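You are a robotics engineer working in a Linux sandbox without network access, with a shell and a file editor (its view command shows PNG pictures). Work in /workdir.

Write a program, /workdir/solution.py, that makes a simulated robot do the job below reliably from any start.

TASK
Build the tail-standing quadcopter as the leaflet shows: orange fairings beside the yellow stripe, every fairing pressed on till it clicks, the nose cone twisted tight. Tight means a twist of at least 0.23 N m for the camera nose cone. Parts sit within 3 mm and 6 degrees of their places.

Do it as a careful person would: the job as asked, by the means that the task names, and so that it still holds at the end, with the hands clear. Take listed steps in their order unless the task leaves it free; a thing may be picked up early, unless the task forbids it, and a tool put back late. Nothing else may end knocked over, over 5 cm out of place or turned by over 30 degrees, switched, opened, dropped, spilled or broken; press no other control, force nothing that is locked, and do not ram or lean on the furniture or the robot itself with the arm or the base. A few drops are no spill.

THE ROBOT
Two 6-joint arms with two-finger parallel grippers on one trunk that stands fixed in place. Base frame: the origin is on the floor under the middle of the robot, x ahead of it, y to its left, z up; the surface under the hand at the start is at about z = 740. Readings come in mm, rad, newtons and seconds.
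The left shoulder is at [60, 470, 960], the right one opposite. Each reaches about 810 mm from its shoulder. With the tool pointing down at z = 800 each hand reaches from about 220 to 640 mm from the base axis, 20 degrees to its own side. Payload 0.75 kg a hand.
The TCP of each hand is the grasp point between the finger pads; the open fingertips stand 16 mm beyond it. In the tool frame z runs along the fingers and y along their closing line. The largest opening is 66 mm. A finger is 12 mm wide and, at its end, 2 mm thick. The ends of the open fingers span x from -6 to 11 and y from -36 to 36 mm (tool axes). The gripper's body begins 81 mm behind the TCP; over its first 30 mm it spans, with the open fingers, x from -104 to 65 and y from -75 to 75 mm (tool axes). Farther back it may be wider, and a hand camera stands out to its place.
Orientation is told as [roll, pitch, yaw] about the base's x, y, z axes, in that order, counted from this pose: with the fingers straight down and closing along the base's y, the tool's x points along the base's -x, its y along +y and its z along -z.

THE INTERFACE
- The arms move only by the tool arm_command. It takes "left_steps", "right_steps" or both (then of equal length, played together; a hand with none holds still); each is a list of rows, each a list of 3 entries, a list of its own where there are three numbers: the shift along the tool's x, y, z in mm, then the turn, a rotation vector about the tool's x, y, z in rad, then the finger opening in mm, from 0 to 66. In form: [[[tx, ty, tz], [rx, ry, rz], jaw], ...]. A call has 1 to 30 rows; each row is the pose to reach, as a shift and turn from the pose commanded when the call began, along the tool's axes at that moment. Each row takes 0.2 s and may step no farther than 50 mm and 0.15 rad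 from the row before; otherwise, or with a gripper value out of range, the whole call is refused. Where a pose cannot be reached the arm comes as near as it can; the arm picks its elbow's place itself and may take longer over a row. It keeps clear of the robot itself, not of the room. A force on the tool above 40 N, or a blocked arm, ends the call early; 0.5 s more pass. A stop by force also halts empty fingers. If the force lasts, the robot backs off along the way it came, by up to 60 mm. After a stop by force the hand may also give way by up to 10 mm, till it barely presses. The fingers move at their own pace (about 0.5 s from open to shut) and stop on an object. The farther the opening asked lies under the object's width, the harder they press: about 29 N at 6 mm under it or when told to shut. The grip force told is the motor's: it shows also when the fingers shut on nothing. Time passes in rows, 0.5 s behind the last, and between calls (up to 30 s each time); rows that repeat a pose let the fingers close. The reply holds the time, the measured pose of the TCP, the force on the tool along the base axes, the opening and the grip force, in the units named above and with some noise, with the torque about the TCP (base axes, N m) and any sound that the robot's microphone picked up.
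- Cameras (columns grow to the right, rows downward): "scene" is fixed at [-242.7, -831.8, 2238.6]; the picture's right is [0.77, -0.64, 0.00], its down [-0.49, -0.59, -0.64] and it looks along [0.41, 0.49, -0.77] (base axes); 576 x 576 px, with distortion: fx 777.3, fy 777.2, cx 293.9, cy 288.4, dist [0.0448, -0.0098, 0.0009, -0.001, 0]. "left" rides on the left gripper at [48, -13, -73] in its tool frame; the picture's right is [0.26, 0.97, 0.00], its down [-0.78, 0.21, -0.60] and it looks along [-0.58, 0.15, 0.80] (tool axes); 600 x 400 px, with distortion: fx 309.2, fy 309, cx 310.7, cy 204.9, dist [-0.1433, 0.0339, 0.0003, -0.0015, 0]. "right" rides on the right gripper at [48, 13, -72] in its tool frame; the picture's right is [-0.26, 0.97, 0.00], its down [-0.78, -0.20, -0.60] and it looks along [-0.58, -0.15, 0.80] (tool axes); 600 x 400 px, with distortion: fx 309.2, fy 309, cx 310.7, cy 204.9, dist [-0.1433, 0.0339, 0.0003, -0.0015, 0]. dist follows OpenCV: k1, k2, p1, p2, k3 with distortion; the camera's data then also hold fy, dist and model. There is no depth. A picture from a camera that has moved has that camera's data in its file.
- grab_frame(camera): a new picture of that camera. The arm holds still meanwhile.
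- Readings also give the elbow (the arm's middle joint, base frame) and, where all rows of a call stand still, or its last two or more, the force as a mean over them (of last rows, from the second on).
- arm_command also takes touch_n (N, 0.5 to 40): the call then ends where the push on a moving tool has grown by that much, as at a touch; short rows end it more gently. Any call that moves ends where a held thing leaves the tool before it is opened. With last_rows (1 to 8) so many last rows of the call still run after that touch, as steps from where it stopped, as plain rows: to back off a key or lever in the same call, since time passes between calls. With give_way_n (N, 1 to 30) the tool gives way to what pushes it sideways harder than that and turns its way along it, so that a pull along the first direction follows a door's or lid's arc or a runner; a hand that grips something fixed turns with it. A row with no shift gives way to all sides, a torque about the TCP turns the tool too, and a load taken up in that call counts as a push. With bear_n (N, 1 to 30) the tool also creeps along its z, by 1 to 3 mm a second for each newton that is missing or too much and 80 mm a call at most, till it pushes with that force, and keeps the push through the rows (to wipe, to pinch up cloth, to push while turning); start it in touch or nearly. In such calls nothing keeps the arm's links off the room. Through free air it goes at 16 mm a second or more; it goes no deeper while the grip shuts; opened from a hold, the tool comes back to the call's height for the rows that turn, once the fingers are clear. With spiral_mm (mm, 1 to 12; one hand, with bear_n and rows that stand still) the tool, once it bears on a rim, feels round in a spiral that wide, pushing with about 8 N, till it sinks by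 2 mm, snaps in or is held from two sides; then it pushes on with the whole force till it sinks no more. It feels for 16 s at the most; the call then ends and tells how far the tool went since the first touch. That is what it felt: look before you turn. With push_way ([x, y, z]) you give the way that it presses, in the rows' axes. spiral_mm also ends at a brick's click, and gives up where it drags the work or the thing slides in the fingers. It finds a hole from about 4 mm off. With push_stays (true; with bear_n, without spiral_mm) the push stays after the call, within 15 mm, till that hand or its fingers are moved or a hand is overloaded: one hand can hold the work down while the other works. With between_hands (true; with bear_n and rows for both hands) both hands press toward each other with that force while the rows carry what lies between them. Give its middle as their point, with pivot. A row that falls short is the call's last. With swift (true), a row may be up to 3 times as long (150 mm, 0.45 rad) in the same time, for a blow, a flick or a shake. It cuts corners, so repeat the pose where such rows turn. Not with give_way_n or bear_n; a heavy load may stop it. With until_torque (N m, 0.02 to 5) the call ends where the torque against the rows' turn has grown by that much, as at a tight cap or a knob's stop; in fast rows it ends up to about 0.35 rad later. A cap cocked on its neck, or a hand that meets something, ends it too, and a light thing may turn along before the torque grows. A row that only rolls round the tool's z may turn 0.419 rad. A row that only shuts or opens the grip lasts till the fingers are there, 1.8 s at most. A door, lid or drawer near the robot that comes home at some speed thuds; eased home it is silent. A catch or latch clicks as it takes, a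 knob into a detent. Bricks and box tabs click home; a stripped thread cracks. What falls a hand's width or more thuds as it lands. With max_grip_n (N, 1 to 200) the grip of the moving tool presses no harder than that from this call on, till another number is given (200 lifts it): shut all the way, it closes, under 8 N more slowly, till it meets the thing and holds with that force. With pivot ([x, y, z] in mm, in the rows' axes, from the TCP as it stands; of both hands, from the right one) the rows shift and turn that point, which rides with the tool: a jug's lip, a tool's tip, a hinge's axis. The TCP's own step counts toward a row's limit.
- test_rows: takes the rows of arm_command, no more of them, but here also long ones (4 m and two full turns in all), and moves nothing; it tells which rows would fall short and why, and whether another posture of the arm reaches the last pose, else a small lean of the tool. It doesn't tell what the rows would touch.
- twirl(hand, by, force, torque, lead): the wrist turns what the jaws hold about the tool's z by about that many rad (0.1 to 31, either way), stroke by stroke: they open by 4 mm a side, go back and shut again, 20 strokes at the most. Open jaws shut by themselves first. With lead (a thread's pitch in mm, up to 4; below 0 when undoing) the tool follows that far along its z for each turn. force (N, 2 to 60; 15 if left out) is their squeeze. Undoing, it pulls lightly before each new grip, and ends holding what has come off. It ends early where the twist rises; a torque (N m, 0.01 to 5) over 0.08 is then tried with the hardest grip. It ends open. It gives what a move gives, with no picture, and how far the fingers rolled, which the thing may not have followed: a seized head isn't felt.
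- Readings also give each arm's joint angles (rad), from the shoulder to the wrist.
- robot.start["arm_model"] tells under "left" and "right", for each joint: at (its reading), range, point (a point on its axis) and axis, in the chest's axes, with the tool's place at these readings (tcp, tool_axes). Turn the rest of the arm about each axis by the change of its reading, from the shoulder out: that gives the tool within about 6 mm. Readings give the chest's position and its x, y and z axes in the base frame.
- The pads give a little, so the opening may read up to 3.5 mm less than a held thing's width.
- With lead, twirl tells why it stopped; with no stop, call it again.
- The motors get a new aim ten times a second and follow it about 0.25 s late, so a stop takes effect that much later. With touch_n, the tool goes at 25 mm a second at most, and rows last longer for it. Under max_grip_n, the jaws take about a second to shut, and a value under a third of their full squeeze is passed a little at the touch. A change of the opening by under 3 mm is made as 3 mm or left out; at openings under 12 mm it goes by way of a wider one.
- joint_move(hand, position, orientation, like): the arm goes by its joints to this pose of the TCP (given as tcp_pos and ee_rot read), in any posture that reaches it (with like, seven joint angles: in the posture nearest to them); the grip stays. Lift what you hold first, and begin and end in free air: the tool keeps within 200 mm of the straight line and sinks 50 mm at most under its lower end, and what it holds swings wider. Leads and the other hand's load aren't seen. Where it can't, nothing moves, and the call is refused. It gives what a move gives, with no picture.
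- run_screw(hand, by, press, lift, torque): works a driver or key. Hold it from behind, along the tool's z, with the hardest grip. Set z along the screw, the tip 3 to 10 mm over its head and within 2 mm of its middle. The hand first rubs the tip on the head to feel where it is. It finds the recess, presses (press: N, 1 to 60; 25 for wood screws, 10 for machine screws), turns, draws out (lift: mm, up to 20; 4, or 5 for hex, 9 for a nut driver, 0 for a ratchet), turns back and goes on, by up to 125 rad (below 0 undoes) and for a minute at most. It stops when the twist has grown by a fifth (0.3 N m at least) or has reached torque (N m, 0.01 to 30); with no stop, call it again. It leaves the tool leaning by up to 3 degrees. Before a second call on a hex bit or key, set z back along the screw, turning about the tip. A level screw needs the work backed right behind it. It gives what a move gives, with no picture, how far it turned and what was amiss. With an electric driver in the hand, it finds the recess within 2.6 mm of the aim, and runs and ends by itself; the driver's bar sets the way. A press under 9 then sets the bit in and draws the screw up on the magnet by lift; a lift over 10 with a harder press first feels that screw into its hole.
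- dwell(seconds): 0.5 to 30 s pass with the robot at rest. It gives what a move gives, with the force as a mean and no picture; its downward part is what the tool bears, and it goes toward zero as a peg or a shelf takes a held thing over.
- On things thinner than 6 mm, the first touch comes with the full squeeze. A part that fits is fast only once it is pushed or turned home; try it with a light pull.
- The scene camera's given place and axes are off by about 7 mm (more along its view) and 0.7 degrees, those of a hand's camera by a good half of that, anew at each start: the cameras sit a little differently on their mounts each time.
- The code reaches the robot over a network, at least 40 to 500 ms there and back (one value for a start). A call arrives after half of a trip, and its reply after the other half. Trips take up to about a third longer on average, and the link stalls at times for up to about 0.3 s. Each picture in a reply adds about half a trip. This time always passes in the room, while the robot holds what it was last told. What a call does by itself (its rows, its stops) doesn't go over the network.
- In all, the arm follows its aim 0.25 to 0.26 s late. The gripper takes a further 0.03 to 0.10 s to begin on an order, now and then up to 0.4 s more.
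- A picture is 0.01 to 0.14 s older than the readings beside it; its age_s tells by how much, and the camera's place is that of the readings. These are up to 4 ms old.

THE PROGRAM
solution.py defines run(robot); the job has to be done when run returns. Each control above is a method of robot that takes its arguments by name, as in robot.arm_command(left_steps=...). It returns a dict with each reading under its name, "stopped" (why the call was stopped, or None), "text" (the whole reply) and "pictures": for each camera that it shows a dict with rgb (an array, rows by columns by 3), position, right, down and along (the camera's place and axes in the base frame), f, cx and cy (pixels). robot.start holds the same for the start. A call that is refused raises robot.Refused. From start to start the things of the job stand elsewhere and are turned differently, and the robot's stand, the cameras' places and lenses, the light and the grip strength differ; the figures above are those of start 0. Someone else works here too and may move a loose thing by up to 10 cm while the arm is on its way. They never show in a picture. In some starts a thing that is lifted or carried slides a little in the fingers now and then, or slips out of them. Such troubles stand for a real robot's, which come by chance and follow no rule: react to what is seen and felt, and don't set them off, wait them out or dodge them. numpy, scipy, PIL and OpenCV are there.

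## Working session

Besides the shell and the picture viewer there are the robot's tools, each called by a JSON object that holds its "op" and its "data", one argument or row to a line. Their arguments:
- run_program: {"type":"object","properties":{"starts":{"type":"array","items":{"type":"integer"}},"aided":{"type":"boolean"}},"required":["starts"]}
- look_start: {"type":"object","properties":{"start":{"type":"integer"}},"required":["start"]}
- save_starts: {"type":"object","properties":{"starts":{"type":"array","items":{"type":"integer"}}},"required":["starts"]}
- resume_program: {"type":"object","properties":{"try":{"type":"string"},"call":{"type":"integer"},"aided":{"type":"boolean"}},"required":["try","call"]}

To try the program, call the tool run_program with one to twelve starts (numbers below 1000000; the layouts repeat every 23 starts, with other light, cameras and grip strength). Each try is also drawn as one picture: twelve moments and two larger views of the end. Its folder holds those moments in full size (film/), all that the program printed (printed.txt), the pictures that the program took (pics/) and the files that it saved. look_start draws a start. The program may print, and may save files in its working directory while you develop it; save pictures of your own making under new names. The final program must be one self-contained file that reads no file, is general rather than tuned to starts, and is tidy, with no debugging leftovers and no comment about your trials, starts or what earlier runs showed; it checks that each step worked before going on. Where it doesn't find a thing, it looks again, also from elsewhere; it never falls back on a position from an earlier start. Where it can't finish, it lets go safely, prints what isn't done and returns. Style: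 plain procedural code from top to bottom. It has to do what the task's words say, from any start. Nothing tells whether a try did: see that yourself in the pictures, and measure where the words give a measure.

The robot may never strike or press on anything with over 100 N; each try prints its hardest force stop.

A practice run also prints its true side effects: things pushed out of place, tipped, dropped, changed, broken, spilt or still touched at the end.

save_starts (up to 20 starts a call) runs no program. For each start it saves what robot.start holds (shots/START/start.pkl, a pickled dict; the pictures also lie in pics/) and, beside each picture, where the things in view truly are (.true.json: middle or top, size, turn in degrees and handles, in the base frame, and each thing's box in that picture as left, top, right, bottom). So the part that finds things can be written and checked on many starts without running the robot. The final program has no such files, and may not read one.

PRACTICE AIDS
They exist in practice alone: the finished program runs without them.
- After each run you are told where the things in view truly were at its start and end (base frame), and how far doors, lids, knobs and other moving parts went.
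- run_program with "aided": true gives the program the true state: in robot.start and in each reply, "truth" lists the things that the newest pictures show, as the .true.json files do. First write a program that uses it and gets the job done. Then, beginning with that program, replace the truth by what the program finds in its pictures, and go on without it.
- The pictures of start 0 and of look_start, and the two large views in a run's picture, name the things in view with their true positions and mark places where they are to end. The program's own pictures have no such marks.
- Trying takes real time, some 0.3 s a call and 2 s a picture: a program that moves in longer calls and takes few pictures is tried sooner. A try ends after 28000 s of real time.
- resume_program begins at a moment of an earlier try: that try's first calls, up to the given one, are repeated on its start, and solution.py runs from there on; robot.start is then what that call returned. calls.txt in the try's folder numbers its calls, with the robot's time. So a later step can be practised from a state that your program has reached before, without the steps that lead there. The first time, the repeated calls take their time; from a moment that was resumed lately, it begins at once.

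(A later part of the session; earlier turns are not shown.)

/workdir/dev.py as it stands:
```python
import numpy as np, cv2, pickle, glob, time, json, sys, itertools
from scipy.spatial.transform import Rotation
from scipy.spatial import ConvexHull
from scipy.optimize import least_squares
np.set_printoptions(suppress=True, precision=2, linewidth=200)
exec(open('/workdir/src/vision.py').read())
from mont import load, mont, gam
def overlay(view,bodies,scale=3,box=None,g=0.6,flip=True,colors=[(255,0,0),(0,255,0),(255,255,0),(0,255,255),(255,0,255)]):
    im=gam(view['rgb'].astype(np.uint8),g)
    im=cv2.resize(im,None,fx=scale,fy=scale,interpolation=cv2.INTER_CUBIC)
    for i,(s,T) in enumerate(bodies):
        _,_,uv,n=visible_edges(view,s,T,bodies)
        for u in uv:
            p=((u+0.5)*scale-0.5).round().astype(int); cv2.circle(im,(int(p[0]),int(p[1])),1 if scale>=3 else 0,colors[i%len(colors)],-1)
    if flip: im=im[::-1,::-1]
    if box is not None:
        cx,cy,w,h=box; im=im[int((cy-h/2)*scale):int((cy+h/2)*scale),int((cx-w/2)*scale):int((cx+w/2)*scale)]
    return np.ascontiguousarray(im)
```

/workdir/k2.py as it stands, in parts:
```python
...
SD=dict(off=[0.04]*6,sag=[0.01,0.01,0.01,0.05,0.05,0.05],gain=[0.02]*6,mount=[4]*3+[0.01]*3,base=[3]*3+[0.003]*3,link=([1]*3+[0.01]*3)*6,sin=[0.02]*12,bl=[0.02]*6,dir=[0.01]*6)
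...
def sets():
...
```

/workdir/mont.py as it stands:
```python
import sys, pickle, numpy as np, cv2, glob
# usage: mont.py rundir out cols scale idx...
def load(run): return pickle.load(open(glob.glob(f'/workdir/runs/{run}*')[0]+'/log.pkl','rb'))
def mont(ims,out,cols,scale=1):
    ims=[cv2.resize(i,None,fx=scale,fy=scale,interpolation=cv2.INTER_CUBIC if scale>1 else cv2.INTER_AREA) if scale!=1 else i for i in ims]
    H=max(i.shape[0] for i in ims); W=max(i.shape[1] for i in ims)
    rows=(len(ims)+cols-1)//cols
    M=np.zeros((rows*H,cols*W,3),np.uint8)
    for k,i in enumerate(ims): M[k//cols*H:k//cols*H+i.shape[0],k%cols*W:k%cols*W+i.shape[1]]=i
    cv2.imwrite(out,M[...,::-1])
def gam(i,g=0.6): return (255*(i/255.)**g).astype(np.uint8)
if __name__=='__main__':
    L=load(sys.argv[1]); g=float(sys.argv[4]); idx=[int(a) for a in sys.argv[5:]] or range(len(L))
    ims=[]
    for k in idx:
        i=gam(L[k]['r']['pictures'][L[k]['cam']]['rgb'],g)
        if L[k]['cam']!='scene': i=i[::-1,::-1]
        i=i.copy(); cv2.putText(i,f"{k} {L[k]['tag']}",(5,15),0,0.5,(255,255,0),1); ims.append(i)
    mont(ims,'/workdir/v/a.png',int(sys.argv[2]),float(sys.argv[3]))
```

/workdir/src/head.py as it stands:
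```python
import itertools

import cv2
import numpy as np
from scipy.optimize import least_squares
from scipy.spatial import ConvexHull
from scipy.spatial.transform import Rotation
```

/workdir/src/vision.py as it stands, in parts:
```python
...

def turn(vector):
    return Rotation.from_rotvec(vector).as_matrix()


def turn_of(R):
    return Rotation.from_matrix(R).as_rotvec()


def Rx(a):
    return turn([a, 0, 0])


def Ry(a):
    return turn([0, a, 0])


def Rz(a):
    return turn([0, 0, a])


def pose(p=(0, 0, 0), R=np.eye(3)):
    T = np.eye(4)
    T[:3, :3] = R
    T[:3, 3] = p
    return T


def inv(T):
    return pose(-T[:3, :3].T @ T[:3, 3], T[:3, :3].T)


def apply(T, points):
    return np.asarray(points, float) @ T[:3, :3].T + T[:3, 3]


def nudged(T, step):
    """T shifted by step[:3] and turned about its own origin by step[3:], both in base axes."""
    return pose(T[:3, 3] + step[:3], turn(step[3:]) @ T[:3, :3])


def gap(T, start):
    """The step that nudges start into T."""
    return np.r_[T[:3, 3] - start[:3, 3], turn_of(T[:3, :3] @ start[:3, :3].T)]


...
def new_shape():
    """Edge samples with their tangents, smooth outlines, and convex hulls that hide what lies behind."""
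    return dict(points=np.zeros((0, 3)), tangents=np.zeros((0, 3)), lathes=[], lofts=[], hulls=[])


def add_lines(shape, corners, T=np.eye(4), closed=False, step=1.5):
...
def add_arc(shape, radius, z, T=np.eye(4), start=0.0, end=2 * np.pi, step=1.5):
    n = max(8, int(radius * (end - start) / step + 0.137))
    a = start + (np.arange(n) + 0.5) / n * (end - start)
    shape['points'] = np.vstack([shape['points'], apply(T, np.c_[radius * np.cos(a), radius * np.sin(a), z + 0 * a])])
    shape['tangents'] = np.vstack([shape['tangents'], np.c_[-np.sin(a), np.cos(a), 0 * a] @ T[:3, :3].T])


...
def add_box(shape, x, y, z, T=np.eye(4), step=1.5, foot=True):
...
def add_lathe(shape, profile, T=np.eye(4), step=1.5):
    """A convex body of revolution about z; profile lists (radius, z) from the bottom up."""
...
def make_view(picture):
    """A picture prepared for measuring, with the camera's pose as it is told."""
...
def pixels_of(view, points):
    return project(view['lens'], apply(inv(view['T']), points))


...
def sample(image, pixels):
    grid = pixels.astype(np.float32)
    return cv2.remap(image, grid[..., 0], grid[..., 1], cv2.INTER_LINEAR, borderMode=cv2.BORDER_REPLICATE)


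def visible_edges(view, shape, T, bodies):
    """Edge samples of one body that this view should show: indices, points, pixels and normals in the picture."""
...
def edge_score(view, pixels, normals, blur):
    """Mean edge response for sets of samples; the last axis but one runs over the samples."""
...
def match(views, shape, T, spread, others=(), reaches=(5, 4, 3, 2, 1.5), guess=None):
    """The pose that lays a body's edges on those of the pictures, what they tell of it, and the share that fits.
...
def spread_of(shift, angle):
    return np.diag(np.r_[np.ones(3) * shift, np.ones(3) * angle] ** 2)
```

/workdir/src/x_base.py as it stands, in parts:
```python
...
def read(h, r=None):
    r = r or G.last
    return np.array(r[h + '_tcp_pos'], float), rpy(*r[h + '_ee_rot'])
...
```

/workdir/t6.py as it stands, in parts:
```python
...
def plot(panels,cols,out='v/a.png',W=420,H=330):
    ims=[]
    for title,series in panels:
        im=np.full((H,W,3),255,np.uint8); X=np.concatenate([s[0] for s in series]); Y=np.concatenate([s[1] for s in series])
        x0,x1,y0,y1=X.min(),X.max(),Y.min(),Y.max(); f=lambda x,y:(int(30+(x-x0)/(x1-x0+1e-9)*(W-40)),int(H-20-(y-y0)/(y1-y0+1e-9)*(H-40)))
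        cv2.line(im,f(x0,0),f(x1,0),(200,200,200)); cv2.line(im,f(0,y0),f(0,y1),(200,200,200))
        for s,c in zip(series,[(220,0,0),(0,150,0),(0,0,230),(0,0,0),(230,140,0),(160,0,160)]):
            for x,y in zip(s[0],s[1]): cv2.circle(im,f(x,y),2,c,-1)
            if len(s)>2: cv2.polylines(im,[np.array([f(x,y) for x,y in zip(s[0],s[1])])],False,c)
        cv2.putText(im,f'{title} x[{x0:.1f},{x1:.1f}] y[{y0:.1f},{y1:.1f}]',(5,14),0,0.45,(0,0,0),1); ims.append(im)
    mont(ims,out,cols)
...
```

View /workdir/v/a.png

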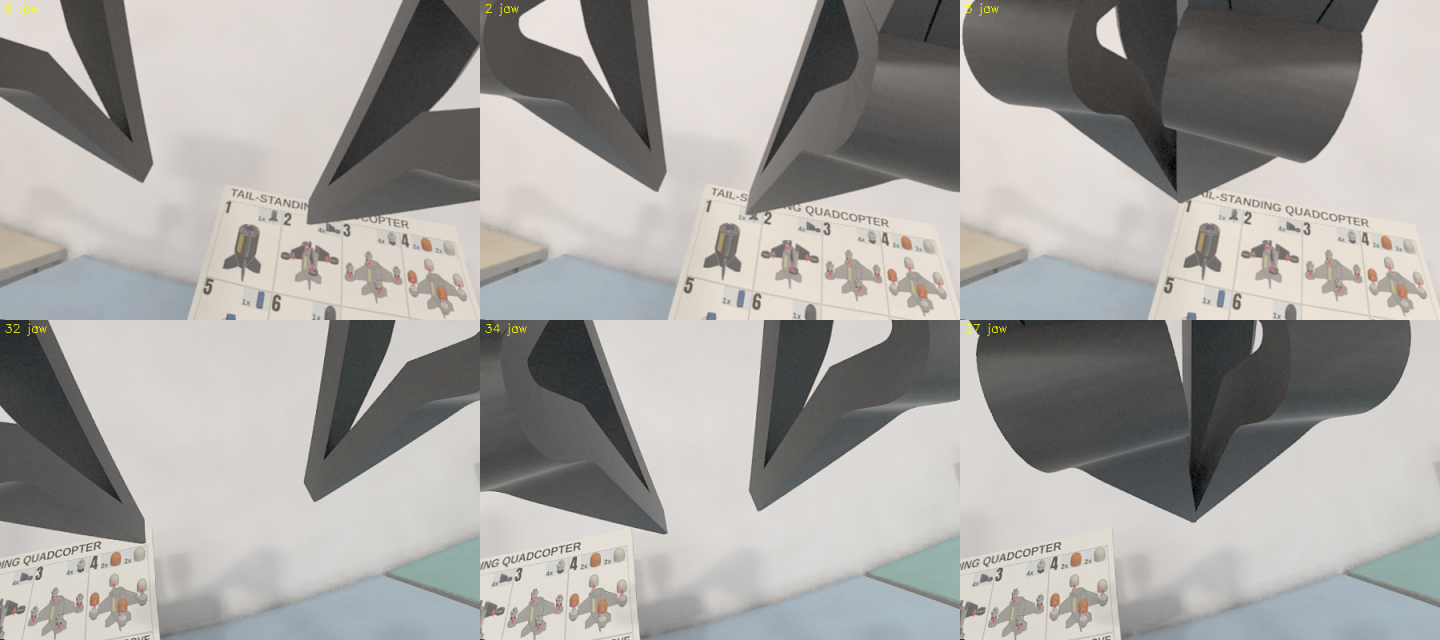

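```bash
cd /workdir && python3 - <<'EOF'
s=open('src/vision.py').read()
s=s.replace("""def turn(vector):
    return Rotation.from_rotvec(vector).as_matrix()
""","""def turn(vector):
    return cv2.Rodrigues(np.array(vector, float))[0]
""")
open('src/vision.py','w').write(s)
EOF
cat > src/arm.py <<'EOF'


# ---------------------------------------------------------------- the arms and their errors

HANDS = ('left', 'right')
DOWN = np.diag([-1.0, 1.0, -1.0])
UPPER_ARM, FOREARM, HAND_LENGTH, ELBOW_OFFSET = 305.85, 300.0, 199.75, 0.19595
JOINT_SIGNS = {'left': np.array([-1, 1, 1, -1, 1, -1]), 'right': np.ones(6)}
JOINT_LOW = np.array([-2.0, -1.6, 0.0, -2.95, 0.12, -2.95])
JOINT_HIGH = np.array([2.0, 1.19, 2.9, 2.95, 2.15, 2.95])
# Per arm: offsets of the six joints, shift and turn of its base, shift and turn of its camera on the mount.
ARM_ERRORS = np.r_[0.025, 0.008, 0.008, 0.06, 0.03, 0.04, [5, 5, 2], [0.007] * 3, [3] * 3, [0.006] * 3]

world = {}
arms = {}


def other(hand):
    return HANDS[1 - HANDS.index(hand)]


def chain(hand, q, errors=np.zeros(18)):
    """Tool pose, joint axes and points on them, for joint readings q and the given errors of the arm."""
    q = q + errors[:6]
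    shoulder = arms[hand]['shoulder'] + errors[6:9]
    base = turn(errors[9:12]) @ Rz(q[0])
    forearm = base @ Ry(q[1] + q[2])
    rolled = forearm @ Rz(q[3])
    R = rolled @ Ry(q[4]) @ Rz(q[5])
    elbow = shoulder + base @ Ry(q[1] + ELBOW_OFFSET)[:, 2] * UPPER_ARM
    wrist = elbow + forearm[:, 2] * FOREARM
    axes = np.array([base[:, 2], base[:, 1], base[:, 1], forearm[:, 2], rolled[:, 1], R[:, 2]])
    return pose(wrist + R[:, 2] * HAND_LENGTH, R), axes, np.array([shoulder, shoulder, elbow, wrist, wrist, wrist])


def turn_slopes(axes, points, place):
    """Nudges of a pose at place, one column for a unit turn about each axis."""
    return np.vstack([np.cross(axes, place - points).T, axes.T])


def tool_at(hand, q):
    return chain(hand, q, arms[hand]['errors'])[0]


def tool_pose(hand):
    return tool_at(hand, arms[hand]['q'])


def camera_mount(hand):
    return nudged(arms[hand]['mount'], arms[hand]['errors'][12:])


def camera_slopes(hand, q, place):
    """Nudges of a pose at place that rides with the camera, one column for each error of the arm."""
    tool, axes, points = chain(hand, q, arms[hand]['errors'])
    eye = (tool @ camera_mount(hand))[:3, 3]
    shifts = np.eye(6)[:, :3]
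    return np.hstack([turn_slopes(axes, points, place), shifts, turn_slopes(np.eye(3), points[0], place),
                      shifts @ tool[:3, :3], turn_slopes(tool[:3, :3].T, eye, place)])


def joints_for(hand, T, reach=601.0):
    """Joint readings that put the true tool at T, or None."""
    errors = arms[hand]['errors']
    T = inv(pose(arms[hand]['shoulder'] + errors[6:9], turn(errors[9:12]))) @ T
    wrist = T[:3, 3] - HAND_LENGTH * T[:3, 2]
    span = np.linalg.norm(wrist)
    if not 200 < span < reach:
        return None
    bend = np.arccos((span ** 2 - UPPER_ARM ** 2 - FOREARM ** 2) / (2 * UPPER_ARM * FOREARM))
    rise = np.arctan2(np.hypot(*wrist[:2]), wrist[2]) - np.arctan2(FOREARM * np.sin(bend), UPPER_ARM + FOREARM * np.cos(bend))
    base = np.arctan2(wrist[1], wrist[0])
    M = (Rz(base) @ Ry(rise + bend)).T @ T[:3, :3]
    q = np.array([base, rise - ELBOW_OFFSET, bend + ELBOW_OFFSET, np.arctan2(M[1, 2], M[0, 2]),
                  np.arccos(np.clip(M[2, 2], -1, 1)), np.arctan2(M[2, 1], -M[2, 0])]) - errors[:6]
    return q if np.all((q > JOINT_LOW) & (q < JOINT_HIGH)) else None


def leaning(heading, lean, roll=0.0):
    """Tool axes with the fingers leaning from the vertical toward the heading."""
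    return Rz(heading) @ Ry(-lean) @ DOWN @ Rz(roll)


def read_pose(hand, reply):
    return pose(reply[hand + '_tcp_pos'], Rotation.from_euler('xyz', reply[hand + '_ee_rot']).as_matrix() @ DOWN)


def take_readings(reply):
    """Keep the reply; the coarse joint readings are sharpened by the finer reading of the tool's pose."""
    world['reply'] = reply
    scale = np.repeat([1 / 0.12, 1 / 0.001], 3)
    for hand in HANDS:
        q = np.delete(reply[hand + '_joint angles'], 2) * JOINT_SIGNS[hand]
        T, axes, points = chain(hand, q)
        J = turn_slopes(axes, points, T[:3, 3]) * scale[:, None]
        arms[hand]['q'] = q + np.linalg.solve(J.T @ J + np.eye(6) / 0.0015 ** 2, J.T @ (gap(read_pose(hand, reply), T) * scale))
        arms[hand]['width'] = reply[hand + '_gripper_width']
    return reply


def begin(robot):
    start = robot.start
    world.clear()
    world.update(robot=robot, sightings=[], things=[])
    for hand in HANDS:
        arms[hand] = dict(shoulder=np.round(np.add(start['chest position'], start['arm_model'][hand]['point'][1])),
                          mount=inv(read_pose(hand, start)) @ make_view(start['pictures'][hand])['told'],
                          errors=np.zeros(18), spread=np.diag(ARM_ERRORS ** 2), jaw=66.0, held=None, adrift=False,
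                          friction=np.array([[-4, -18, -8, 0, 0, 0], [4, 6, 9, 0, 0, 0]]) / 1000)
    take_readings(start)
    for hand in HANDS:
        arms[hand]['aim'] = arms[hand]['q'].copy()


# ---------------------------------------------------------------- moving

def rows_between(hand, first, last, pace):
    """Joint vectors from first to last, so close that each makes a row."""
    for count in itertools.count(1):
        path = [first + (last - first) * k / count for k in range(count + 1)]
        poses = [chain(hand, q)[0] for q in path]
        steps = np.array([gap(b, a) for a, b in zip(poses, poses[1:])])
        longest = max(np.linalg.norm(steps[:, :3], axis=1).max() / pace, np.linalg.norm(steps[:, 3:], axis=1).max() / 0.14)
        if longest <= 1 and np.abs(last - first).max() / count < 0.2:
            return path[1:]


def play(hand, aims, pace=45.0, hold=0, **options):
    """Lead the arm's aim through these joint vectors. Tells whether all rows ran."""
    arm = arms[hand]
    path = [q for a, b in zip([arm['aim']] + list(aims), aims) for q in rows_between(hand, a, b, pace)]
    path += path[-1:] * hold
    for first in range(0, len(path), 24):
        part = path[first:first + 24]
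        back = inv(chain(hand, arm['aim'])[0])
        steps = [back @ chain(hand, q)[0] for q in part]
        rows = [[S[:3, 3].tolist(), turn_of(S[:3, :3]).tolist(), float(arm['jaw'])] for S in steps]
        reply = take_readings(world['robot'].arm_command(**{hand + '_steps': rows}, **options))
        arm['aim'] = part[-1]
        if reply['stopped'] or 'approached as far as' in reply['text']:
            arm.update(aim=arm['q'].copy(), adrift=True)
            return False
    return True


def jump(hand, q):
    """Go by the joints, which also makes the arm's aim known again after a call that ended early."""
    T = chain(hand, q)[0]
    take_readings(world['robot'].joint_move(hand=hand, position=T[:3, 3].tolist(),
                                            orientation=Rotation.from_matrix(T[:3, :3] @ DOWN).as_euler('xyz').tolist(),
                                            like=np.insert(q * JOINT_SIGNS[hand], 2, 0).tolist()))
    arms[hand].update(aim=q.copy(), adrift=False)


def lead_for(hand, q, start):
    """How far the aim must lie beyond q for joints that come from start to rest there."""
    low, high = arms[hand]['friction']
    return np.where(q - start > 0.0004, high, np.where(q - start < -0.0004, low, (low + high) / 2))


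def drive(hand, path, pace=45.0, hold=1, learn=True, **options):
    """Follow joint vectors with the aim leading by the joints' friction, which is learnt on the way."""
    arm = arms[hand]
    starts = [arm['q']] + list(path[:-1])
    done = play(hand, [q + lead_for(hand, q, start) for q, start in zip(path, starts)], pace, hold, **options)
    if done and learn:
        for j in range(3):
            way = path[-1][j] - starts[-1][j]
            if abs(way) > 0.0004:
                side = int(way > 0)
                seen = np.clip(arm['aim'][j] - arm['q'][j], -0.05, 0.03)
                arm['friction'][side, j] += (seen - arm['friction'][side, j]) * (0.8 if abs(way) < 0.05 else 0.5)
    return done


def straight(hand, first, last, step=12.0):
    """Joint vectors along the straight way between two tool poses, or None where part of it is out of reach."""
    way = gap(last, first)
    count = int(max(np.linalg.norm(way[:3]) / step, np.linalg.norm(way[3:]) / 0.1)) + 1
    path = [joints_for(hand, nudged(first, way * k / count), 604.0) for k in range(1, count + 1)]
    return None if any(q is None for q in path) else path


def glide(hand, goal, pace=12.0, **options):
    path = straight(hand, tool_pose(hand), goal, pace)
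    return path is not None and drive(hand, path, 45.0, **options)


def settle(hand, goal, point=(0, 0, 0), tolerance=0.6, tries=6):
    """Bring a point of the tool to where it lies at the goal, to within the tolerance in mm if that can be had."""
    for _ in range(tries):
        if np.linalg.norm(apply(tool_pose(hand), point) - apply(goal, point)) < tolerance:
            return True
        glide(hand, goal)
    return False


def set_jaw(hand, opening, rows=3, **options):
    arms[hand]['jaw'] = opening
    return play(hand, [arms[hand]['aim']], hold=rows - 1, **options)
EOF
cat > src/calib.py <<'EOF'


# ---------------------------------------------------------------- looking, and learning the arms' errors

def look(camera):
    """A new picture. A hand camera is put where the known errors of its arm say that it is."""
    view = make_view(world['robot'].grab_frame(camera=camera)['pictures'][camera])
    view['camera'] = camera
    if camera in HANDS:
        view['q'] = arms[camera]['q'].copy()
        view['T'] = tool_pose(camera) @ camera_mount(camera)
        view['free'] = finger_free(camera, view)
    return view


def jig_spread(hand, q):
    """Covariance of the jig's pose as this arm's camera will find it."""
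    J = sighting_slopes(hand, q)
    return J @ world['spread'] @ J.T + spread_of(0.4, 0.003)


def sighting_slopes(hand, q):
    J = np.zeros((6, 40))
    J[:, 18 * HANDS.index(hand):][:, :18] = camera_slopes(hand, q, world['jig'][:3, 3])
    J[:, 36:] = -np.eye(6)[:, [0, 1, 2, 5]]
    return J


def calibrate():
    """Fit the errors of both arms and the jig's place to all sightings of the jig."""
    prior = np.diag(1 / np.r_[ARM_ERRORS, ARM_ERRORS, 30, 30, 3, 0.2] ** 2)
    for _ in range(3):
        x = np.r_[arms['left']['errors'], arms['right']['errors'], gap(world['jig'], world['first_jig'])[[0, 1, 2, 5]]]
        known, pull = prior.copy(), -prior @ x
        for hand, q, seen, weight in world['sightings']:
            misfit = gap(tool_at(hand, q) @ camera_mount(hand) @ seen, world['jig'])
            J = sighting_slopes(hand, q)
            trust = weight / (1 + misfit @ weight @ misfit / 60) if len(world['sightings']) > 10 else weight
            known += J.T @ trust @ J
            pull -= J.T @ trust @ misfit
        world['spread'] = np.linalg.inv(known)
        x = x + world['spread'] @ pull
        arms['left']['errors'], arms['right']['errors'] = x[:18], x[18:36]
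        world['jig'] = nudged(world['first_jig'], np.r_[x[36:39], 0, 0, x[39]])


def likely_poses(view, shape, T, spread, count):
    """Poses drawn from the spread around T and slid across the picture to where the edges fit best."""
    _, points, _, normals = visible_edges(view, shape, T, [(shape, T)])
    pick = np.linspace(0, len(points) - 1, min(len(points), 200)).astype(int)
    points, normals = points[pick], normals[pick]
    middle = apply(T, points.mean(0))
    depth = apply(inv(view['T']), middle)[2]
    steps = np.arange(-10, 11, 2.5)
    shifts = np.stack(np.meshgrid(steps, steps), -1).reshape(-1, 1, 2)
    trials = []
    for step in np.random.default_rng(len(world['sightings'])).multivariate_normal(np.zeros(6), spread, count):
        score = edge_score(view, pixels_of(view, apply(nudged(T, step), points)) + shifts, normals, 2.5)
        step[:3] += view['T'][:3, :2] @ shifts[score.argmax(), 0] * depth / view['lens']['f']
        trials.append((score.max(), nudged(T, step)))
    return [T for _, T in sorted(trials, key=lambda trial: -trial[0])[:5]]


def sight_jig(view, others=()):
    """Find the jig in a hand camera's picture and learn from it. Tells whether it was seen well."""
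    hand, jig = view['camera'], world['jig']
    spread = jig_spread(hand, view['q'])
    doubt = np.sqrt(np.trace(spread[:3, :3]))
    starts = [jig] + (likely_poses(view, JIG, jig, 1.5 * spread, int(min(150 * doubt, 4000))) if doubt > 3 else [])
    fit = max((match([view], JIG, T, 4 * spread, others, (6, 5, 4, 3, 2, 1.5), jig) for T in starts), key=lambda fit: fit['count'])
    if fit['share'] < 0.55 or fit['count'] < 150:
        return False
    top = np.eye(6)
    top[:3, 3:] = np.cross([0, 0, 110], np.eye(3)).T
    noise = 6 * np.linalg.inv(fit['known'] + np.linalg.inv(spread_of(20, 0.2))) + top @ spread_of(0.2, 0.0008) @ top.T
    world['sightings'].append((hand, view['q'], inv(view['T']) @ fit['T'], np.linalg.inv(noise)))
    seen = inv(view['T']) @ fit['T']
    calibrate()
    view['T'] = world['jig'] @ inv(seen)
    return True


def viewpoint(hand, target, heading, dip, distance, roll=0.0):
    """Tool pose from which the hand's camera looks at the target along the heading, dipping by this angle."""
    axes = Rz(heading) @ Ry(np.pi / 2 + dip) @ Rz(np.pi / 2 + roll)
    camera = pose(target - distance * axes[:, 2], axes @ Rx(-0.2))
    return camera @ inv(camera_mount(hand))
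EOF
cat > src/dbg.py <<'EOF'

import pickle, time, copy, os, sys
np.set_printoptions(suppress=True, precision=2, linewidth=200)
LOG = dict(calls=[], pics=[])
def slim(r): return {k: v for k, v in r.items() if k not in ('pictures', 'arm_model')}
class Spy:
    def __init__(s, robot, n0=0):
        s.r = robot; s.start = robot.start; s.Refused = robot.Refused; s.n = n0; s.truth = robot.start.get('truth')
    def __getattr__(s, name):
        f = getattr(s.r, name)
        def call(**kw):
            s.n += 1
            r = f(**kw)
            if r.get('truth'): s.truth = r['truth']
            e = dict(n=s.n, name=name, kw={k: v for k, v in kw.items() if 'steps' not in k}, r=slim(r), tag=LOG.get('tag', ''),
                     aim={h: arms[h]['aim'].copy() for h in arms if 'aim' in arms[h]})
            LOG['calls'].append(e)
            if name == 'grab_frame':
                c = kw['camera']
                LOG['pics'].append(dict(n=s.n, tag=LOG.get('tag', ''), cam=c, r=r, state=slim(world['reply']), snap=snapshot(True)))
            else:
                ex = [l for l in r['text'].split('\n') if not l.startswith(('left_', 'right_', 'chest', 'clock')) and 'joints allow' not in l]
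                if ex or r['stopped']: print('  !!', s.n, r['stopped'], ' | '.join(ex)[:260])
            return r
        return call
def snapshot(light=False):
    return copy.deepcopy(({k: v for k, v in world.items() if k not in ('robot', 'reply') and not (light and k in ('sightings', 'scene'))}, arms))
def checkpoint(name):
    pickle.dump((world['robot'].n, snapshot()), open(f'cp_{name}.pkl', 'wb')); print('CP', name, world['robot'].n)
def restore(robot, path):
    import glob
    n, (w, a) = pickle.load(open(glob.glob('/workdir/runs/' + path)[0], 'rb'))
    world.clear(); world.update(w); arms.update(a); world['robot'] = Spy(robot, n)
    if 'left_tcp_pos' in robot.start: take_readings(robot.start)
    else: take_readings(world['robot'].dwell(seconds=0.5))
def dump():
    pickle.dump(LOG['pics'], open('log.pkl', 'wb')); pickle.dump(LOG['calls'], open('calls.pkl', 'wb'))
def tag(t): LOG['tag'] = t
def truth(name):
    t = world['robot'].truth
    t = t['things'] if isinstance(t, dict) and 'things' in t else t
    return [x for x in t if x['name'] == name]
D = np.radians
def guarded(f):
    def run(robot):
        try: f(robot)
        except Exception:
            import traceback; print(traceback.format_exc()[-1200:])
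        dump()
    return run
EOF
python3 -c "
from dev import *
print(pickle.load(open('jig.pkl','rb'))[0]); L=load('005'); t=L[0]['r'].get('truth'); print(type(t), str(t)[:600])"; cat runs/007_start0/calls.txt | head -5; ls runs/007_start0
```

```text
{'Rp': np.float64(107.45376454392135), 'zp': np.float64(5.288563466198066), 'Rb': 28, 'zb': 66, 'zs': np.float64(130.97828160935757), 'Rs': np.float64(24.567712327400834), 'zt': 137, 'ch': np.float64(-0.20399780752768074), 'px0': np.float64(84.56384889004606), 'px1': np.float64(95.90904482673717), 'py0': np.float64(13.055018664499885), 'py1': np.float64(18.650534118875516), 'pz': np.float64(65.29909419202147), 'neck': np.float64(5.82671493313352), 'head': np.float64(11.861351698730513), 's0': np.float64(17.613287492875997), 's1': np.float64(22.507894452505862), 'bay': np.float64(28.27155027768175), 'zw': np.float64(66.99193638921538), 'sr': np.float64(1.4213337517918851), 'sh': np.float64(2.444546719187363), 'sd': np.float64(92.08384182844983), 'yx': np.float64(27.565087423853264), 'yw': np.float64(6.417089633654238), 'y0': np.float64(70.49094053984538), 'y1': np.float64(126.42673980479685)}
<class 'list'> [{'name': 'wing', 'centre': [564.0, 131.0, 772.0], 'size': [90.0, 33.0, 64.0], 'yaw': 19.0, 'tilt': 0, 'foot_top_z': [740.0, 804.0]}, {'name': 'wing motor', 'centre': [451.0, -175.0, 771.0], 'size': [28.0, 28.0, 49.0], 'yaw': -38.0, 'tilt': 0, 'foot_top_z': [747.0, 796.0]}, {'name': 'wing', 'centre': [473.0, 229.0, 772.0], 'size': [90.0, 33.0, 64.0], 'yaw': -7.0, 'tilt': 0, 'foot_top_z': [740.0, 804.0]}, {'name': 'wing motor', 'centre': [418.0, -218.0, 771.0], 'size': [28.0, 28.0, 49.0], 'yaw': -38.0, 'tilt': 0, 'foot_top_z': [747.0, 796.0]}, {'name': 'wing', 'centre': [404.0, 320.0, 772.0], '
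1 1.8 s arm_command
2 4.1 s arm_command
3 5.0 s arm_command
4 5.8 s arm_command
5 6.5 s arm_command
calls.txt
film
film.png
log.pkl
mlog.pkl
pics
printed.txt
solution.py
```

```bash
cd /workdir && cat > k5.py <<'EOF'
from t6 import *
from t1 import jig
from calib import finger_masks, calib
P=pickle.load(open('jig.pkl','rb'))[0]; D=pickle.load(open('k1.pkl','rb'))
V=[]; K=[]
for st in (0,3,10):
    L=load(f'006_start{st}'); M=finger_masks([[e for e in L if e['tag']=='jig']])
    for i,e in enumerate(L):
        if (st,i) in D and D[st,i]['share']>0.68 and D[st,i]['count']>450 and (e['tag']=='jig' or i in (22,54)):
            v=make_view(e['r']['pictures'][e['cam']]); v['free']=M[e['cam']]; v['B']=D[st,i]['B']; v['T']=D[st,i]['cam']; v['told']=v['T'].copy(); del v['rgb']; V.append(v); K.append((st,i))
    del L
print(len(V))
P['ch']=0.0
free=[k for k in P if k not in ('zt','px1','zb','ch')]
calib(V,jig,P,free,[(2,1),(1.5,1),(1.5,1),(1.2,1),(1.2,1)])
for k,v in zip(K,V): D[k]['cam']=v['T']
pickle.dump(D,open('k5.pkl','wb')); pickle.dump(P,open('jig2.pkl','wb'))
EOF
time python3 k5.py; cat > k6.py <<'EOF'
from k2 import *
import k2
k2.D.update(pickle.load(open('k5.pkl','rb')))
SD['base']=[5]*3+[0.02]*3
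for sc in (0.985,0.99,0.995,1.0,1.005,1.01,1.015):
    tot=[]
    for st,h,E in sets():
        E2=[]
        for e in E:
            e=dict(e); top=e['B'][:3,3]+[0,0,137]; e['cam']=pose(top+(e['cam'][:3,3]-top)*sc,e['cam'][:3,:3]); E2.append(e)
        x,r,c=fit(E2,['off','mount','base']); tot.append(c)
    print(sc,np.array(tot),sum(tot))
EOF
python3 k6.py
```

```text
79
[0.81 0.8  0.78 0.75 0.83 0.78 0.7  0.78 0.78 0.84 0.82 0.84 0.77 0.81 0.78 0.78 0.82 0.84 0.85 0.82 0.77 0.85 0.89 0.84 0.8  0.83 0.78 0.76 0.85 0.82 0.84 0.81 0.84 0.81 0.77 0.85 0.81 0.74 0.84
 0.79 0.77 0.87 0.74 0.77 0.84 0.86 0.81 0.83 0.75 0.82 0.84 0.86 0.83 0.76 0.83 0.8  0.81 0.85 0.85 0.82 0.84 0.79 0.72 0.8  0.85 0.8  0.83 0.71 0.82 0.8  0.76 0.81 0.82 0.76 0.85 0.82 0.8  0.78
 0.73]
{'Rp': 107.22, 'zp': 5.82, 'Rb': 27.96, 'zb': 66.0, 'zs': 130.97, 'Rs': 24.69, 'zt': 137.0, 'ch': 0.0, 'px0': 84.44, 'px1': 95.91, 'py0': 13.07, 'py1': 18.57, 'pz': 65.3, 'neck': 5.71, 'head': 11.81, 's0': 17.65, 's1': 22.49, 'bay': 28.16, 'zw': 66.96, 'sr': 1.48, 'sh': 2.0, 'sd': 92.08, 'yx': 27.51, 'yw': 6.46, 'y0': 70.96, 'y1': 126.62}
0.985 [21.65 21.69 13.31 13.69 18.57 24.62] 113.531737329235
0.99 [13.09 12.39  9.24  7.99 13.62 17.07] 73.38652485716725
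0.995 [ 9.11  7.55  7.24  4.65 11.38 13.48] 53.40372095983167
1.0 [ 9.7   7.18  7.3   3.68 11.87 13.85] 53.58797670989162
1.005 [14.86 11.29  9.44  5.09 15.08 18.19] 73.94377742547647
1.01 [24.61 19.86 13.65  8.86 21.   26.5 ] 114.4754489705363
1.015 [38.92 32.9  19.94 15.01 29.65 38.77] 175.18716377273233
real	0m19.854s
user	0m30.365s
sys	0m0.677s
```

```bash
cd /workdir && cat > src/parts.py <<'EOF'


# ---------------------------------------------------------------- the parts, in mm

FUSELAGE_TOP, SHOULDER_RING, SLOT_FLOOR, SLOT_BACK = 137.0, 131.0, 67.0, 17.6
DIAGONALS = np.pi / 4 + np.arange(4) * np.pi / 2


def jig_shape():
    """The fuselage in its jig; the origin is on the table under its axis and the stripe faces -x."""
    shape = new_shape()
    add_arc(shape, 106.95, 6.1, step=4)
    add_lathe(shape, [(27.9, 66.2), (27.9, SHOULDER_RING)])
    add_lathe(shape, [(24.63, SHOULDER_RING), (24.63, FUSELAGE_TOP)])
    neck, head = 2.85, 5.89
    mouth, flank = np.sqrt(24.63 ** 2 - neck ** 2), np.sqrt(27.9 ** 2 - neck ** 2)
    half_slot = [(mouth, neck), (22.43, neck), (22.43, head), (SLOT_BACK, head)]
    for angle in DIAGONALS:
        T = pose(R=Rz(angle))
        add_lines(shape, [(x, y, FUSELAGE_TOP) for x, y in half_slot] + [(x, -y, FUSELAGE_TOP) for x, y in half_slot[::-1]], T, step=1.2)
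        add_lines(shape, [(14.05, -14.05, FUSELAGE_TOP), (14.05, 14.05, FUSELAGE_TOP)], T)
        for side in (-1, 1):
            add_box(shape, (84.23, 95.67), sorted((13.04 * side, 18.52 * side)), (6.1, 65.5), T, 2.5, foot=False)
            add_lines(shape, [(flank, neck * side, SHOULDER_RING), (flank, neck * side, SLOT_FLOOR)], T)
        for radius, z in ((24.63, FUSELAGE_TOP), (27.9, SHOULDER_RING)):
            add_arc(shape, radius, z, T, np.arcsin(neck / radius), np.pi / 2 - np.arcsin(neck / radius))
        add_arc(shape, 1.48, 8.1, pose(Rz(angle - np.pi / 4) @ [91.85, 0, 0]))
    add_lines(shape, [(-27.44, y, z) for y, z in ((-6.44, 71.1), (6.44, 71.1), (6.44, 126.6), (-6.44, 126.6))], closed=True)
    return shape


JIG = jig_shape()
EOF
cat > src/e8.py <<'EOF'
MASKS = pickle.load(open('/workdir/masks0.pkl', 'rb'))
def finger_free(hand, view):
    return cv2.erode(MASKS[hand].astype(np.uint8), np.ones((13, 13))) > 0

def park(hand):
    s = 1 if hand == 'left' else -1
    q = joints_for(hand, pose([300, 430 * s, 1030], leaning(-0.2 * s, 0.2)))
    drive(hand, [q])

def learn_arm(hand, count=8):
    jig = world['jig'][:3, 3]; way = jig - arms[hand]['shoulder']; h0 = np.arctan2(way[1], way[0])
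    for k in range(count):
        best = None
        for dh, dip, dist, roll in itertools.product((-0.8, -0.4, 0, 0.4, 0.8), (0.45, 0.7, 0.95), (190, 240), (-1.2, -0.6, 0, 0.6, 1.2)):
            if k == 0 and (dist < 200 or roll != 0 or dh != 0 or dip != 0.7): continue
            T = viewpoint(hand, jig + [0, 0, 100], h0 + dh, dip, dist, roll)
            q = joints_for(hand, T, 595)
            if q is None or T[2, 3] < jig[2] + 175: continue
            gain = np.linalg.slogdet(jig_spread(hand, q))[1]
            if best is None or gain > best[0]: best = (gain, q)
        drive(hand, [best[1]])
        t0 = time.time(); v = look(hand); t1 = time.time(); T0 = v['T'].copy(); ok = sight_jig(v); d = gap(v['T'] , T0)
        print(hand, k, ok, d[:3], np.degrees(d[3:]), '%.1f %.1f' % (t1 - t0, time.time() - t1))

@guarded
def run(robot):
    begin(Spy(robot))
    f = truth('striped fuselage')[0]['centre']
    world['jig'] = pose([f[0] + 8, f[1] - 9, 740]); world['first_jig'] = world['jig'].copy()
    world['spread'] = np.diag(np.r_[ARM_ERRORS, ARM_ERRORS, 15, 15, 3, 0.05] ** 2)
    tag('cal')
    park('right'); learn_arm('left'); park('left'); learn_arm('right'); park('right')
    print(world['jig'][:3, 3], [np.degrees(arms[h]['errors'][:6]) for h in HANDS], np.sqrt(np.diag(world['spread']))[12:15])
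    checkpoint('cal')
    if f[1] < -50: return
    # show the left gripper to the right camera
    tag('grip')
    P = np.array([430., 120, 1000])
    for jaw, ln, roll in [(66, 0.5, 0), (66, 0.5, 0.8), (66, 0.5, 1.57), (66, 0.5, 2.4), (66, 0.5, -0.8), (66, 0.5, -1.57), (66, 0.5, -2.4), (14, 0.5, -1.57), (14, 0.5, 0), (14, 0.5, 1.57)]:
        arms['left']['jaw'] = jaw
        drive('left', [joints_for('left', pose(P, leaning(-0.75, ln, roll)))], hold=3)
        q = joints_for('right', viewpoint('right', P + [-10, 10, 30], 0.8, 0.15, 230))
        if np.abs(q - arms['right']['q']).max() > 0.02: drive('right', [q])
        look('right')
    park('right')
    tag('press')
    for ln, roll in [(0.6, 0), (0.0, 0.8)]:
        P = np.array([380., 150, 800]); R = leaning(-0.78, ln, roll); arms['left']['jaw'] = 0
        drive('left', [joints_for('left', pose(P + [0, 0, 100], R))], hold=3)
        glide('left', pose(P, R))
        for z in (770, 762, 758, 754, 750, 746, 742, 738, 730, 722, 714, 722, 730, 738, 746, 754, 770):
            drive('left', [joints_for('left', pose([P[0], P[1], z], R))], learn=False, hold=2)
            r = world['reply']; print(z, apply(tool_pose('left'), [0, 0, 16]), np.array(r['left_wrist_force']), (1000 * (arms['left']['aim'] - arms['left']['q'])).round(0))
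        glide('left', pose(P + [0, 0, 100], R))
EOF
cat > mk.sh <<'EOF'
#!/bin/bash
cd /workdir/src; cat head.py vision.py parts.py arm.py calib.py "$@" > ../solution.py; python3 -m py_compile ../solution.py
EOF
chmod +x mk.sh; ./mk.sh dbg.py e8.py
```

```text
(no output)
```

{"op": "run_program", "data": {
  "starts": [0],
  "aided": true
}}

```text
start 0: the program ran to its end; ended at 123 s after 61 calls; force stops 0; side effects: none; picture: runs/008_start0/film.png
truly, at the start (base frame, mm): wing middle [564.0, 131.0, 772.0], turned 19.0 degrees; wing motor middle [451.0, -175.0, 771.0], turned -38.0 degrees; wing middle [473.0, 229.0, 772.0], turned -7.0 degrees; wing motor middle [418.0, -218.0, 771.0], turned -38.0 degrees; wing middle [404.0, 320.0, 772.0], turned -17.0 degrees; wing motor middle [385.0, -260.0, 771.0], turned -38.0 degrees; wing middle [532.0, 406.0, 772.0], turned -8.0 degrees; wing motor middle [352.0, -303.0, 771.0], turned -38.0 degrees; blue battery middle [682.0, -196.0, 777.0], turned -67.0 degrees; white fairing middle [612.0, -233.0, 761.0], turned 1.0 degrees; white fairing middle [625.0, -387.0, 761.0], turned -30.0 degrees; orange fairing middle [551.0, -174.0, 761.0], turned 14.0 degrees; orange fairing middle [546.0, -271.0, 761.0], turned 6.0 degrees; camera nose cone middle [686.0, -299.0, 778.0], turned -77.0 degrees; motor stand middle [402.0, -239.0, 759.0], turned -128.0 degrees; striped fuselage middle [525.0, 0.0, 812.0], turned -90.0 degrees
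truly, at the end (base frame, mm): wing middle [564.0, 131.0, 772.0], turned 19.0 degrees; wing motor middle [451.0, -175.0, 771.0], turned -38.0 degrees; wing middle [473.0, 229.0, 772.0], turned -7.0 degrees; wing motor middle [418.0, -218.0, 771.0], turned -38.0 degrees; wing middle [404.0, 320.0, 772.0], turned -17.0 degrees; wing motor middle [385.0, -260.0, 771.0], turned -38.0 degrees; wing middle [532.0, 406.0, 772.0], turned -8.0 degrees; wing motor middle [352.0, -303.0, 771.0], turned -38.0 degrees; blue battery middle [682.0, -196.0, 777.0], turned -67.0 degrees; white fairing middle [612.0, -233.0, 761.0], turned 1.0 degrees; white fairing middle [625.0, -387.0, 761.0], turned -30.0 degrees; orange fairing middle [551.0, -174.0, 761.0], turned 14.0 degrees; orange fairing middle [546.0, -271.0, 761.0], turned 6.0 degrees; camera nose cone middle [686.0, -299.0, 778.0], turned -77.0 degrees; striped fuselage middle [525.0, 0.0, 812.0], turned -90.0 degrees; motor stand middle [402.0, -239.0, 759.0], turned -128.0 degrees
left 0 True [ 2.45 -1.89 -0.82] [ 0.26 -1.84 -1.02] 1.4 2.3
left 1 True [ 1.59 -0.85  1.8 ] [-0.36 -1.6  -1.41] 1.4 1.0
left 2 True [ 1.4 -0.6  0.5] [-0.15  0.11  0.07] 0.7 0.7
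left 3 True [ 0.55 -0.09 -0.82] [ 0.18  0.04 -0.08] 1.5 0.0
left 4 True [-0.21  0.22  0.52] [-0.02  0.02  0.  ] 1.0 0.0
left 5 True [-0.29  0.4   0.26] [ 0.05 -0.03 -0.05] 1.4 0.0
left 6 True [-0.05 -0.07  0.16] [ 0.04 -0.   -0.  ] 1.1 0.0
left 7 True [-0.05 -0.05 -0.13] [ 0.01 -0.06 -0.01] 1.5 0.0
right 0 True [ 3.57  1.14 -4.88] [ 0.41 -1.08  0.12] 1.6 2.4
right 1 True [-2.11  3.84  1.37] [0.11 0.67 0.72] 2.0 1.1
right 2 True [1.86 0.05 0.1 ] [-0.18 -0.41 -0.08] 0.9 0.7
right 3 True [-0.07 -0.76 -0.83] [ 0.   -0.03  0.23] 1.5 0.0
right 4 True [ 0.02 -0.27 -0.46] [ 0.07  0.02 -0.02] 1.3 0.0
right 5 True [0.49 0.04 0.31] [-0.11  0.04  0.05] 1.5 0.1
right 6 True [ 0.   -0.04 -0.3 ] [-0.05 -0.04  0.02] 1.1 0.0
right 7 True [ 0.23 -0.32  0.17] [-0.01  0.01  0.07] 1.5 0.1
[528.04  -2.02 740.06] [array([-0.22,  0.17, -0.13,  0.04, -1.08,  3.32]), array([ 0.09,  0.2 ,  0.14, -0.72, -0.75,  0.26])] [0.2  0.35 0.28]
CP cal 37
Traceback (most recent call last):
  File "solution.py", line 704, in run
    try: f(robot)
         ~^^^^^^^
  File "solution.py", line 760, in run
    drive('left', [joints_for('left', pose([P[0], P[1], z], R))], learn=False, hold=2)
    ~~~~~^^^^^^^^^^^^^^^^^^^^^^^^^^^^^^^^^^^^^^^^^^^^^^^^^^^^^^^^^^^^^^^^^^^^^^^^^^^^^
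  File "solution.py", line 536, in drive
    done = play(hand, [q + lead_for(hand, q, start) for q, start in zip(path, starts)], pace, hold, **options)
                           ~~~~~~~~^^^^^^^^^^^^^^^^
  File "solution.py", line 529, in lead_for
    return np.where(q - start > 0.0004, high, np.where(q - start < -0.0004, low, (low + high) / 2))
                    ~~^~~~~~~
TypeError: unsupported operand type(s) for -: 'NoneType' and 'float'
```

```bash
cd /workdir && python3 mont.py 008 4 0.7 0.5 16 17 18 19 20 21 22 23 24 25
```

```text
(no output)
```

View /workdir/v/a.png

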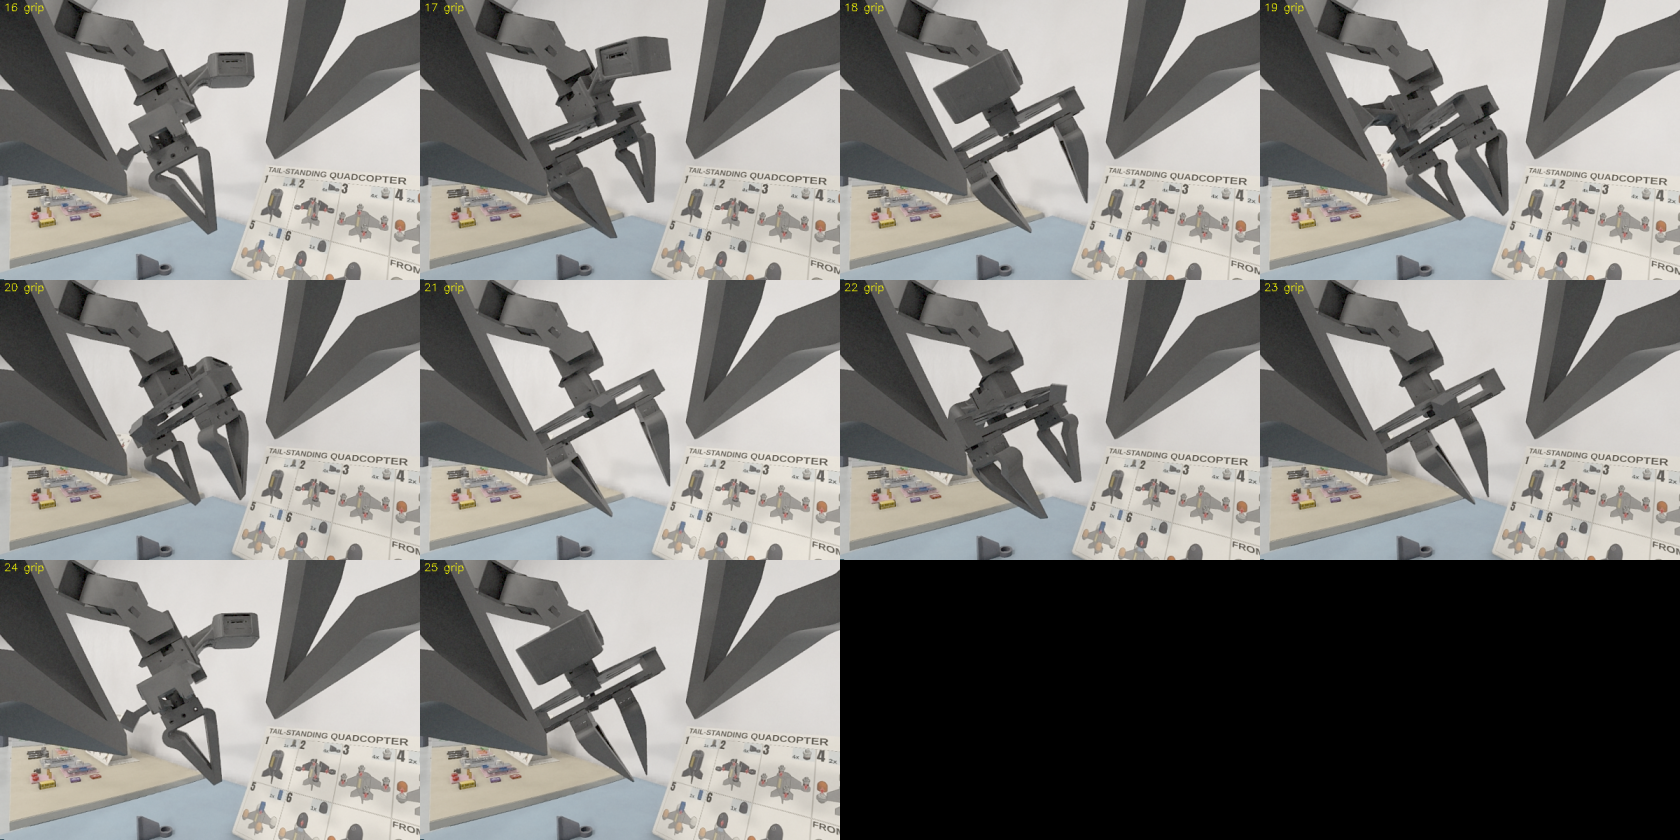

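```bash
cd /workdir && cat > dv.py <<'EOF'
# offline access to the program's modules
import os,sys,glob
os.chdir('/workdir')
for f in ['head','vision','parts','arm','calib']+[x for x in ['hand','find','plan','task'] if os.path.exists(f'src/{x}.py')]+['dbg']: exec(compile(open(f'/workdir/src/{f}.py').read(),f+'.py','exec'))
from mont import load, mont, gam
def use(e):
    w,a=copy.deepcopy(e['snap']); world.clear(); world.update(w); world.setdefault('sightings',[]); arms.update(a); world['reply']=e['state']
def view_of(e,cal=None):
    use(e)
    if cal:
        for h in HANDS: arms[h]['errors']=cal[1][1][h]['errors']
        world['jig']=cal[1][0]['jig']
    c=e['cam']; v=make_view(e['r']['pictures'][c]); v['camera']=c
    if c in HANDS:
        v['q']=arms[c]['q'].copy(); v['T']=tool_pose(c)@camera_mount(c)
        if 'finger_free' in globals(): v['free']=finger_free(c,v)
    return v
def cp(path): return pickle.load(open(glob.glob('/workdir/runs/'+path)[0],'rb'))
def calls(run): return pickle.load(open(glob.glob(f'/workdir/runs/{run}*')[0]+'/calls.pkl','rb'))
def overlay(view,bodies,scale=2,box=None,g=0.6,colors=[(255,0,0),(0,255,0),(255,255,0),(0,255,255),(255,0,255)],hide=(),free=False):
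    im=gam(view['rgb'].astype(np.uint8),g)
    if free: im=np.where(view['free'][...,None],im,(im*np.array([1,0.8,0.5])).astype(np.uint8))
    im=cv2.resize(im,None,fx=scale,fy=scale,interpolation=cv2.INTER_CUBIC)
    for i,(s,T) in enumerate(bodies):
        _,_,uv,n=visible_edges(view,s,T,list(bodies)+list(hide))
        for u in uv:
            p=((u+0.5)*scale-0.5).round().astype(int); cv2.circle(im,(int(p[0]),int(p[1])),1 if scale>=3 else 0,colors[i%len(colors)],-1)
    if box is not None:
        c,w,h=box; c=pixels_of(view,np.array(c,float)) if len(c)==3 else c
        x0=int(np.clip(c[0]-w/2,0,view['rgb'].shape[1]-w)*scale); y0=int(np.clip(c[1]-h/2,0,view['rgb'].shape[0]-h)*scale); im=im[y0:y0+int(h*scale),x0:x0+int(w*scale)]
    if view.get('camera')!='scene': im=im[::-1,::-1]
    return np.ascontiguousarray(im)
def rectify(v,T,ur,vr,s=4,g=0.5,grid=10):
    # plane = T's x (columns) and y (rows)
    U,V=np.meshgrid(np.arange(ur[0],ur[1],1/s),np.arange(vr[0],vr[1],1/s)); P=np.stack([U,V,0*U],-1)
    im=gam(np.clip(sample(v['rgb'],pixels_of(v,apply(T,P))),0,255).astype(np.uint8),g)
    for u in range(int(np.ceil(ur[0]/grid)*grid),int(ur[1]),grid):
        for w in range(int(np.ceil(vr[0]/grid)*grid),int(vr[1]),grid): cv2.circle(im,(int((u-ur[0])*s),int((w-vr[0])*s)),2 if u==0 or w==0 else 1,(255,0,0),-1)
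        if u%(2*grid)==0: cv2.putText(im,str(u),(int((u-ur[0])*s)-10,12),0,0.4,(0,0,255),1)
    for w in range(int(np.ceil(vr[0]/grid/2)*grid*2),int(vr[1]),2*grid): cv2.putText(im,str(w),(2,int((w-vr[0])*s)+4),0,0.4,(0,0,255),1)
    return im
def plot(panels,cols,out='v/a.png',W=420,H=330):
    ims=[]
    for title,series in panels:
        im=np.full((H,W,3),255,np.uint8); X=np.concatenate([s[0] for s in series]); Y=np.concatenate([s[1] for s in series])
        x0,x1,y0,y1=X.min(),X.max(),Y.min(),Y.max(); f=lambda x,y:(int(30+(x-x0)/(x1-x0+1e-9)*(W-40)),int(H-20-(y-y0)/(y1-y0+1e-9)*(H-40)))
        cv2.line(im,f(x0,0),f(x1,0),(200,200,200)); cv2.line(im,f(0,y0),f(0,y1),(200,200,200))
        for s,c in zip(series,[(220,0,0),(0,150,0),(0,0,230),(0,0,0),(230,140,0),(160,0,160)]*3):
            for x,y in zip(s[0],s[1]): cv2.circle(im,f(x,y),2,c,-1)
            if len(s)>2: cv2.polylines(im,[np.array([f(x,y) for x,y in zip(s[0],s[1])])],False,c)
        cv2.putText(im,f'{title} x[{x0:.1f},{x1:.1f}] y[{y0:.1f},{y1:.1f}]',(5,14),0,0.45,(0,0,0),1); ims.append(im)
    mont(ims,out,cols)
EOF
cat > g1.py <<'EOF'
from dv import *
L=load('008'); ims=[]
XZ=pose(R=np.array([[1,0,0],[0,0,-1],[0,1,0.]])); YZ=pose(R=np.array([[0,0,1],[1,0,0],[0,1,0.]]))
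for k,Pl,ur in [(24,XZ,(-125,85)),(23,YZ,(-90,90)),(25,YZ,(-90,90))]:
    v=view_of(L[k]); T=tool_pose('left'); print(apply(inv(T),v['T'][:3,3]),arms['left']['width'])
    ims.append(rectify(v,T@Pl,ur,(-230,30),3))
mont(ims,'v/a.png',3)
EOF
python3 g1.py
```

```text
[ -13.42 -227.81  -63.53] 14.3
[228.17 -12.72 -62.99] 14.3
[-228.5    13.09  -64.12] 14.3
```

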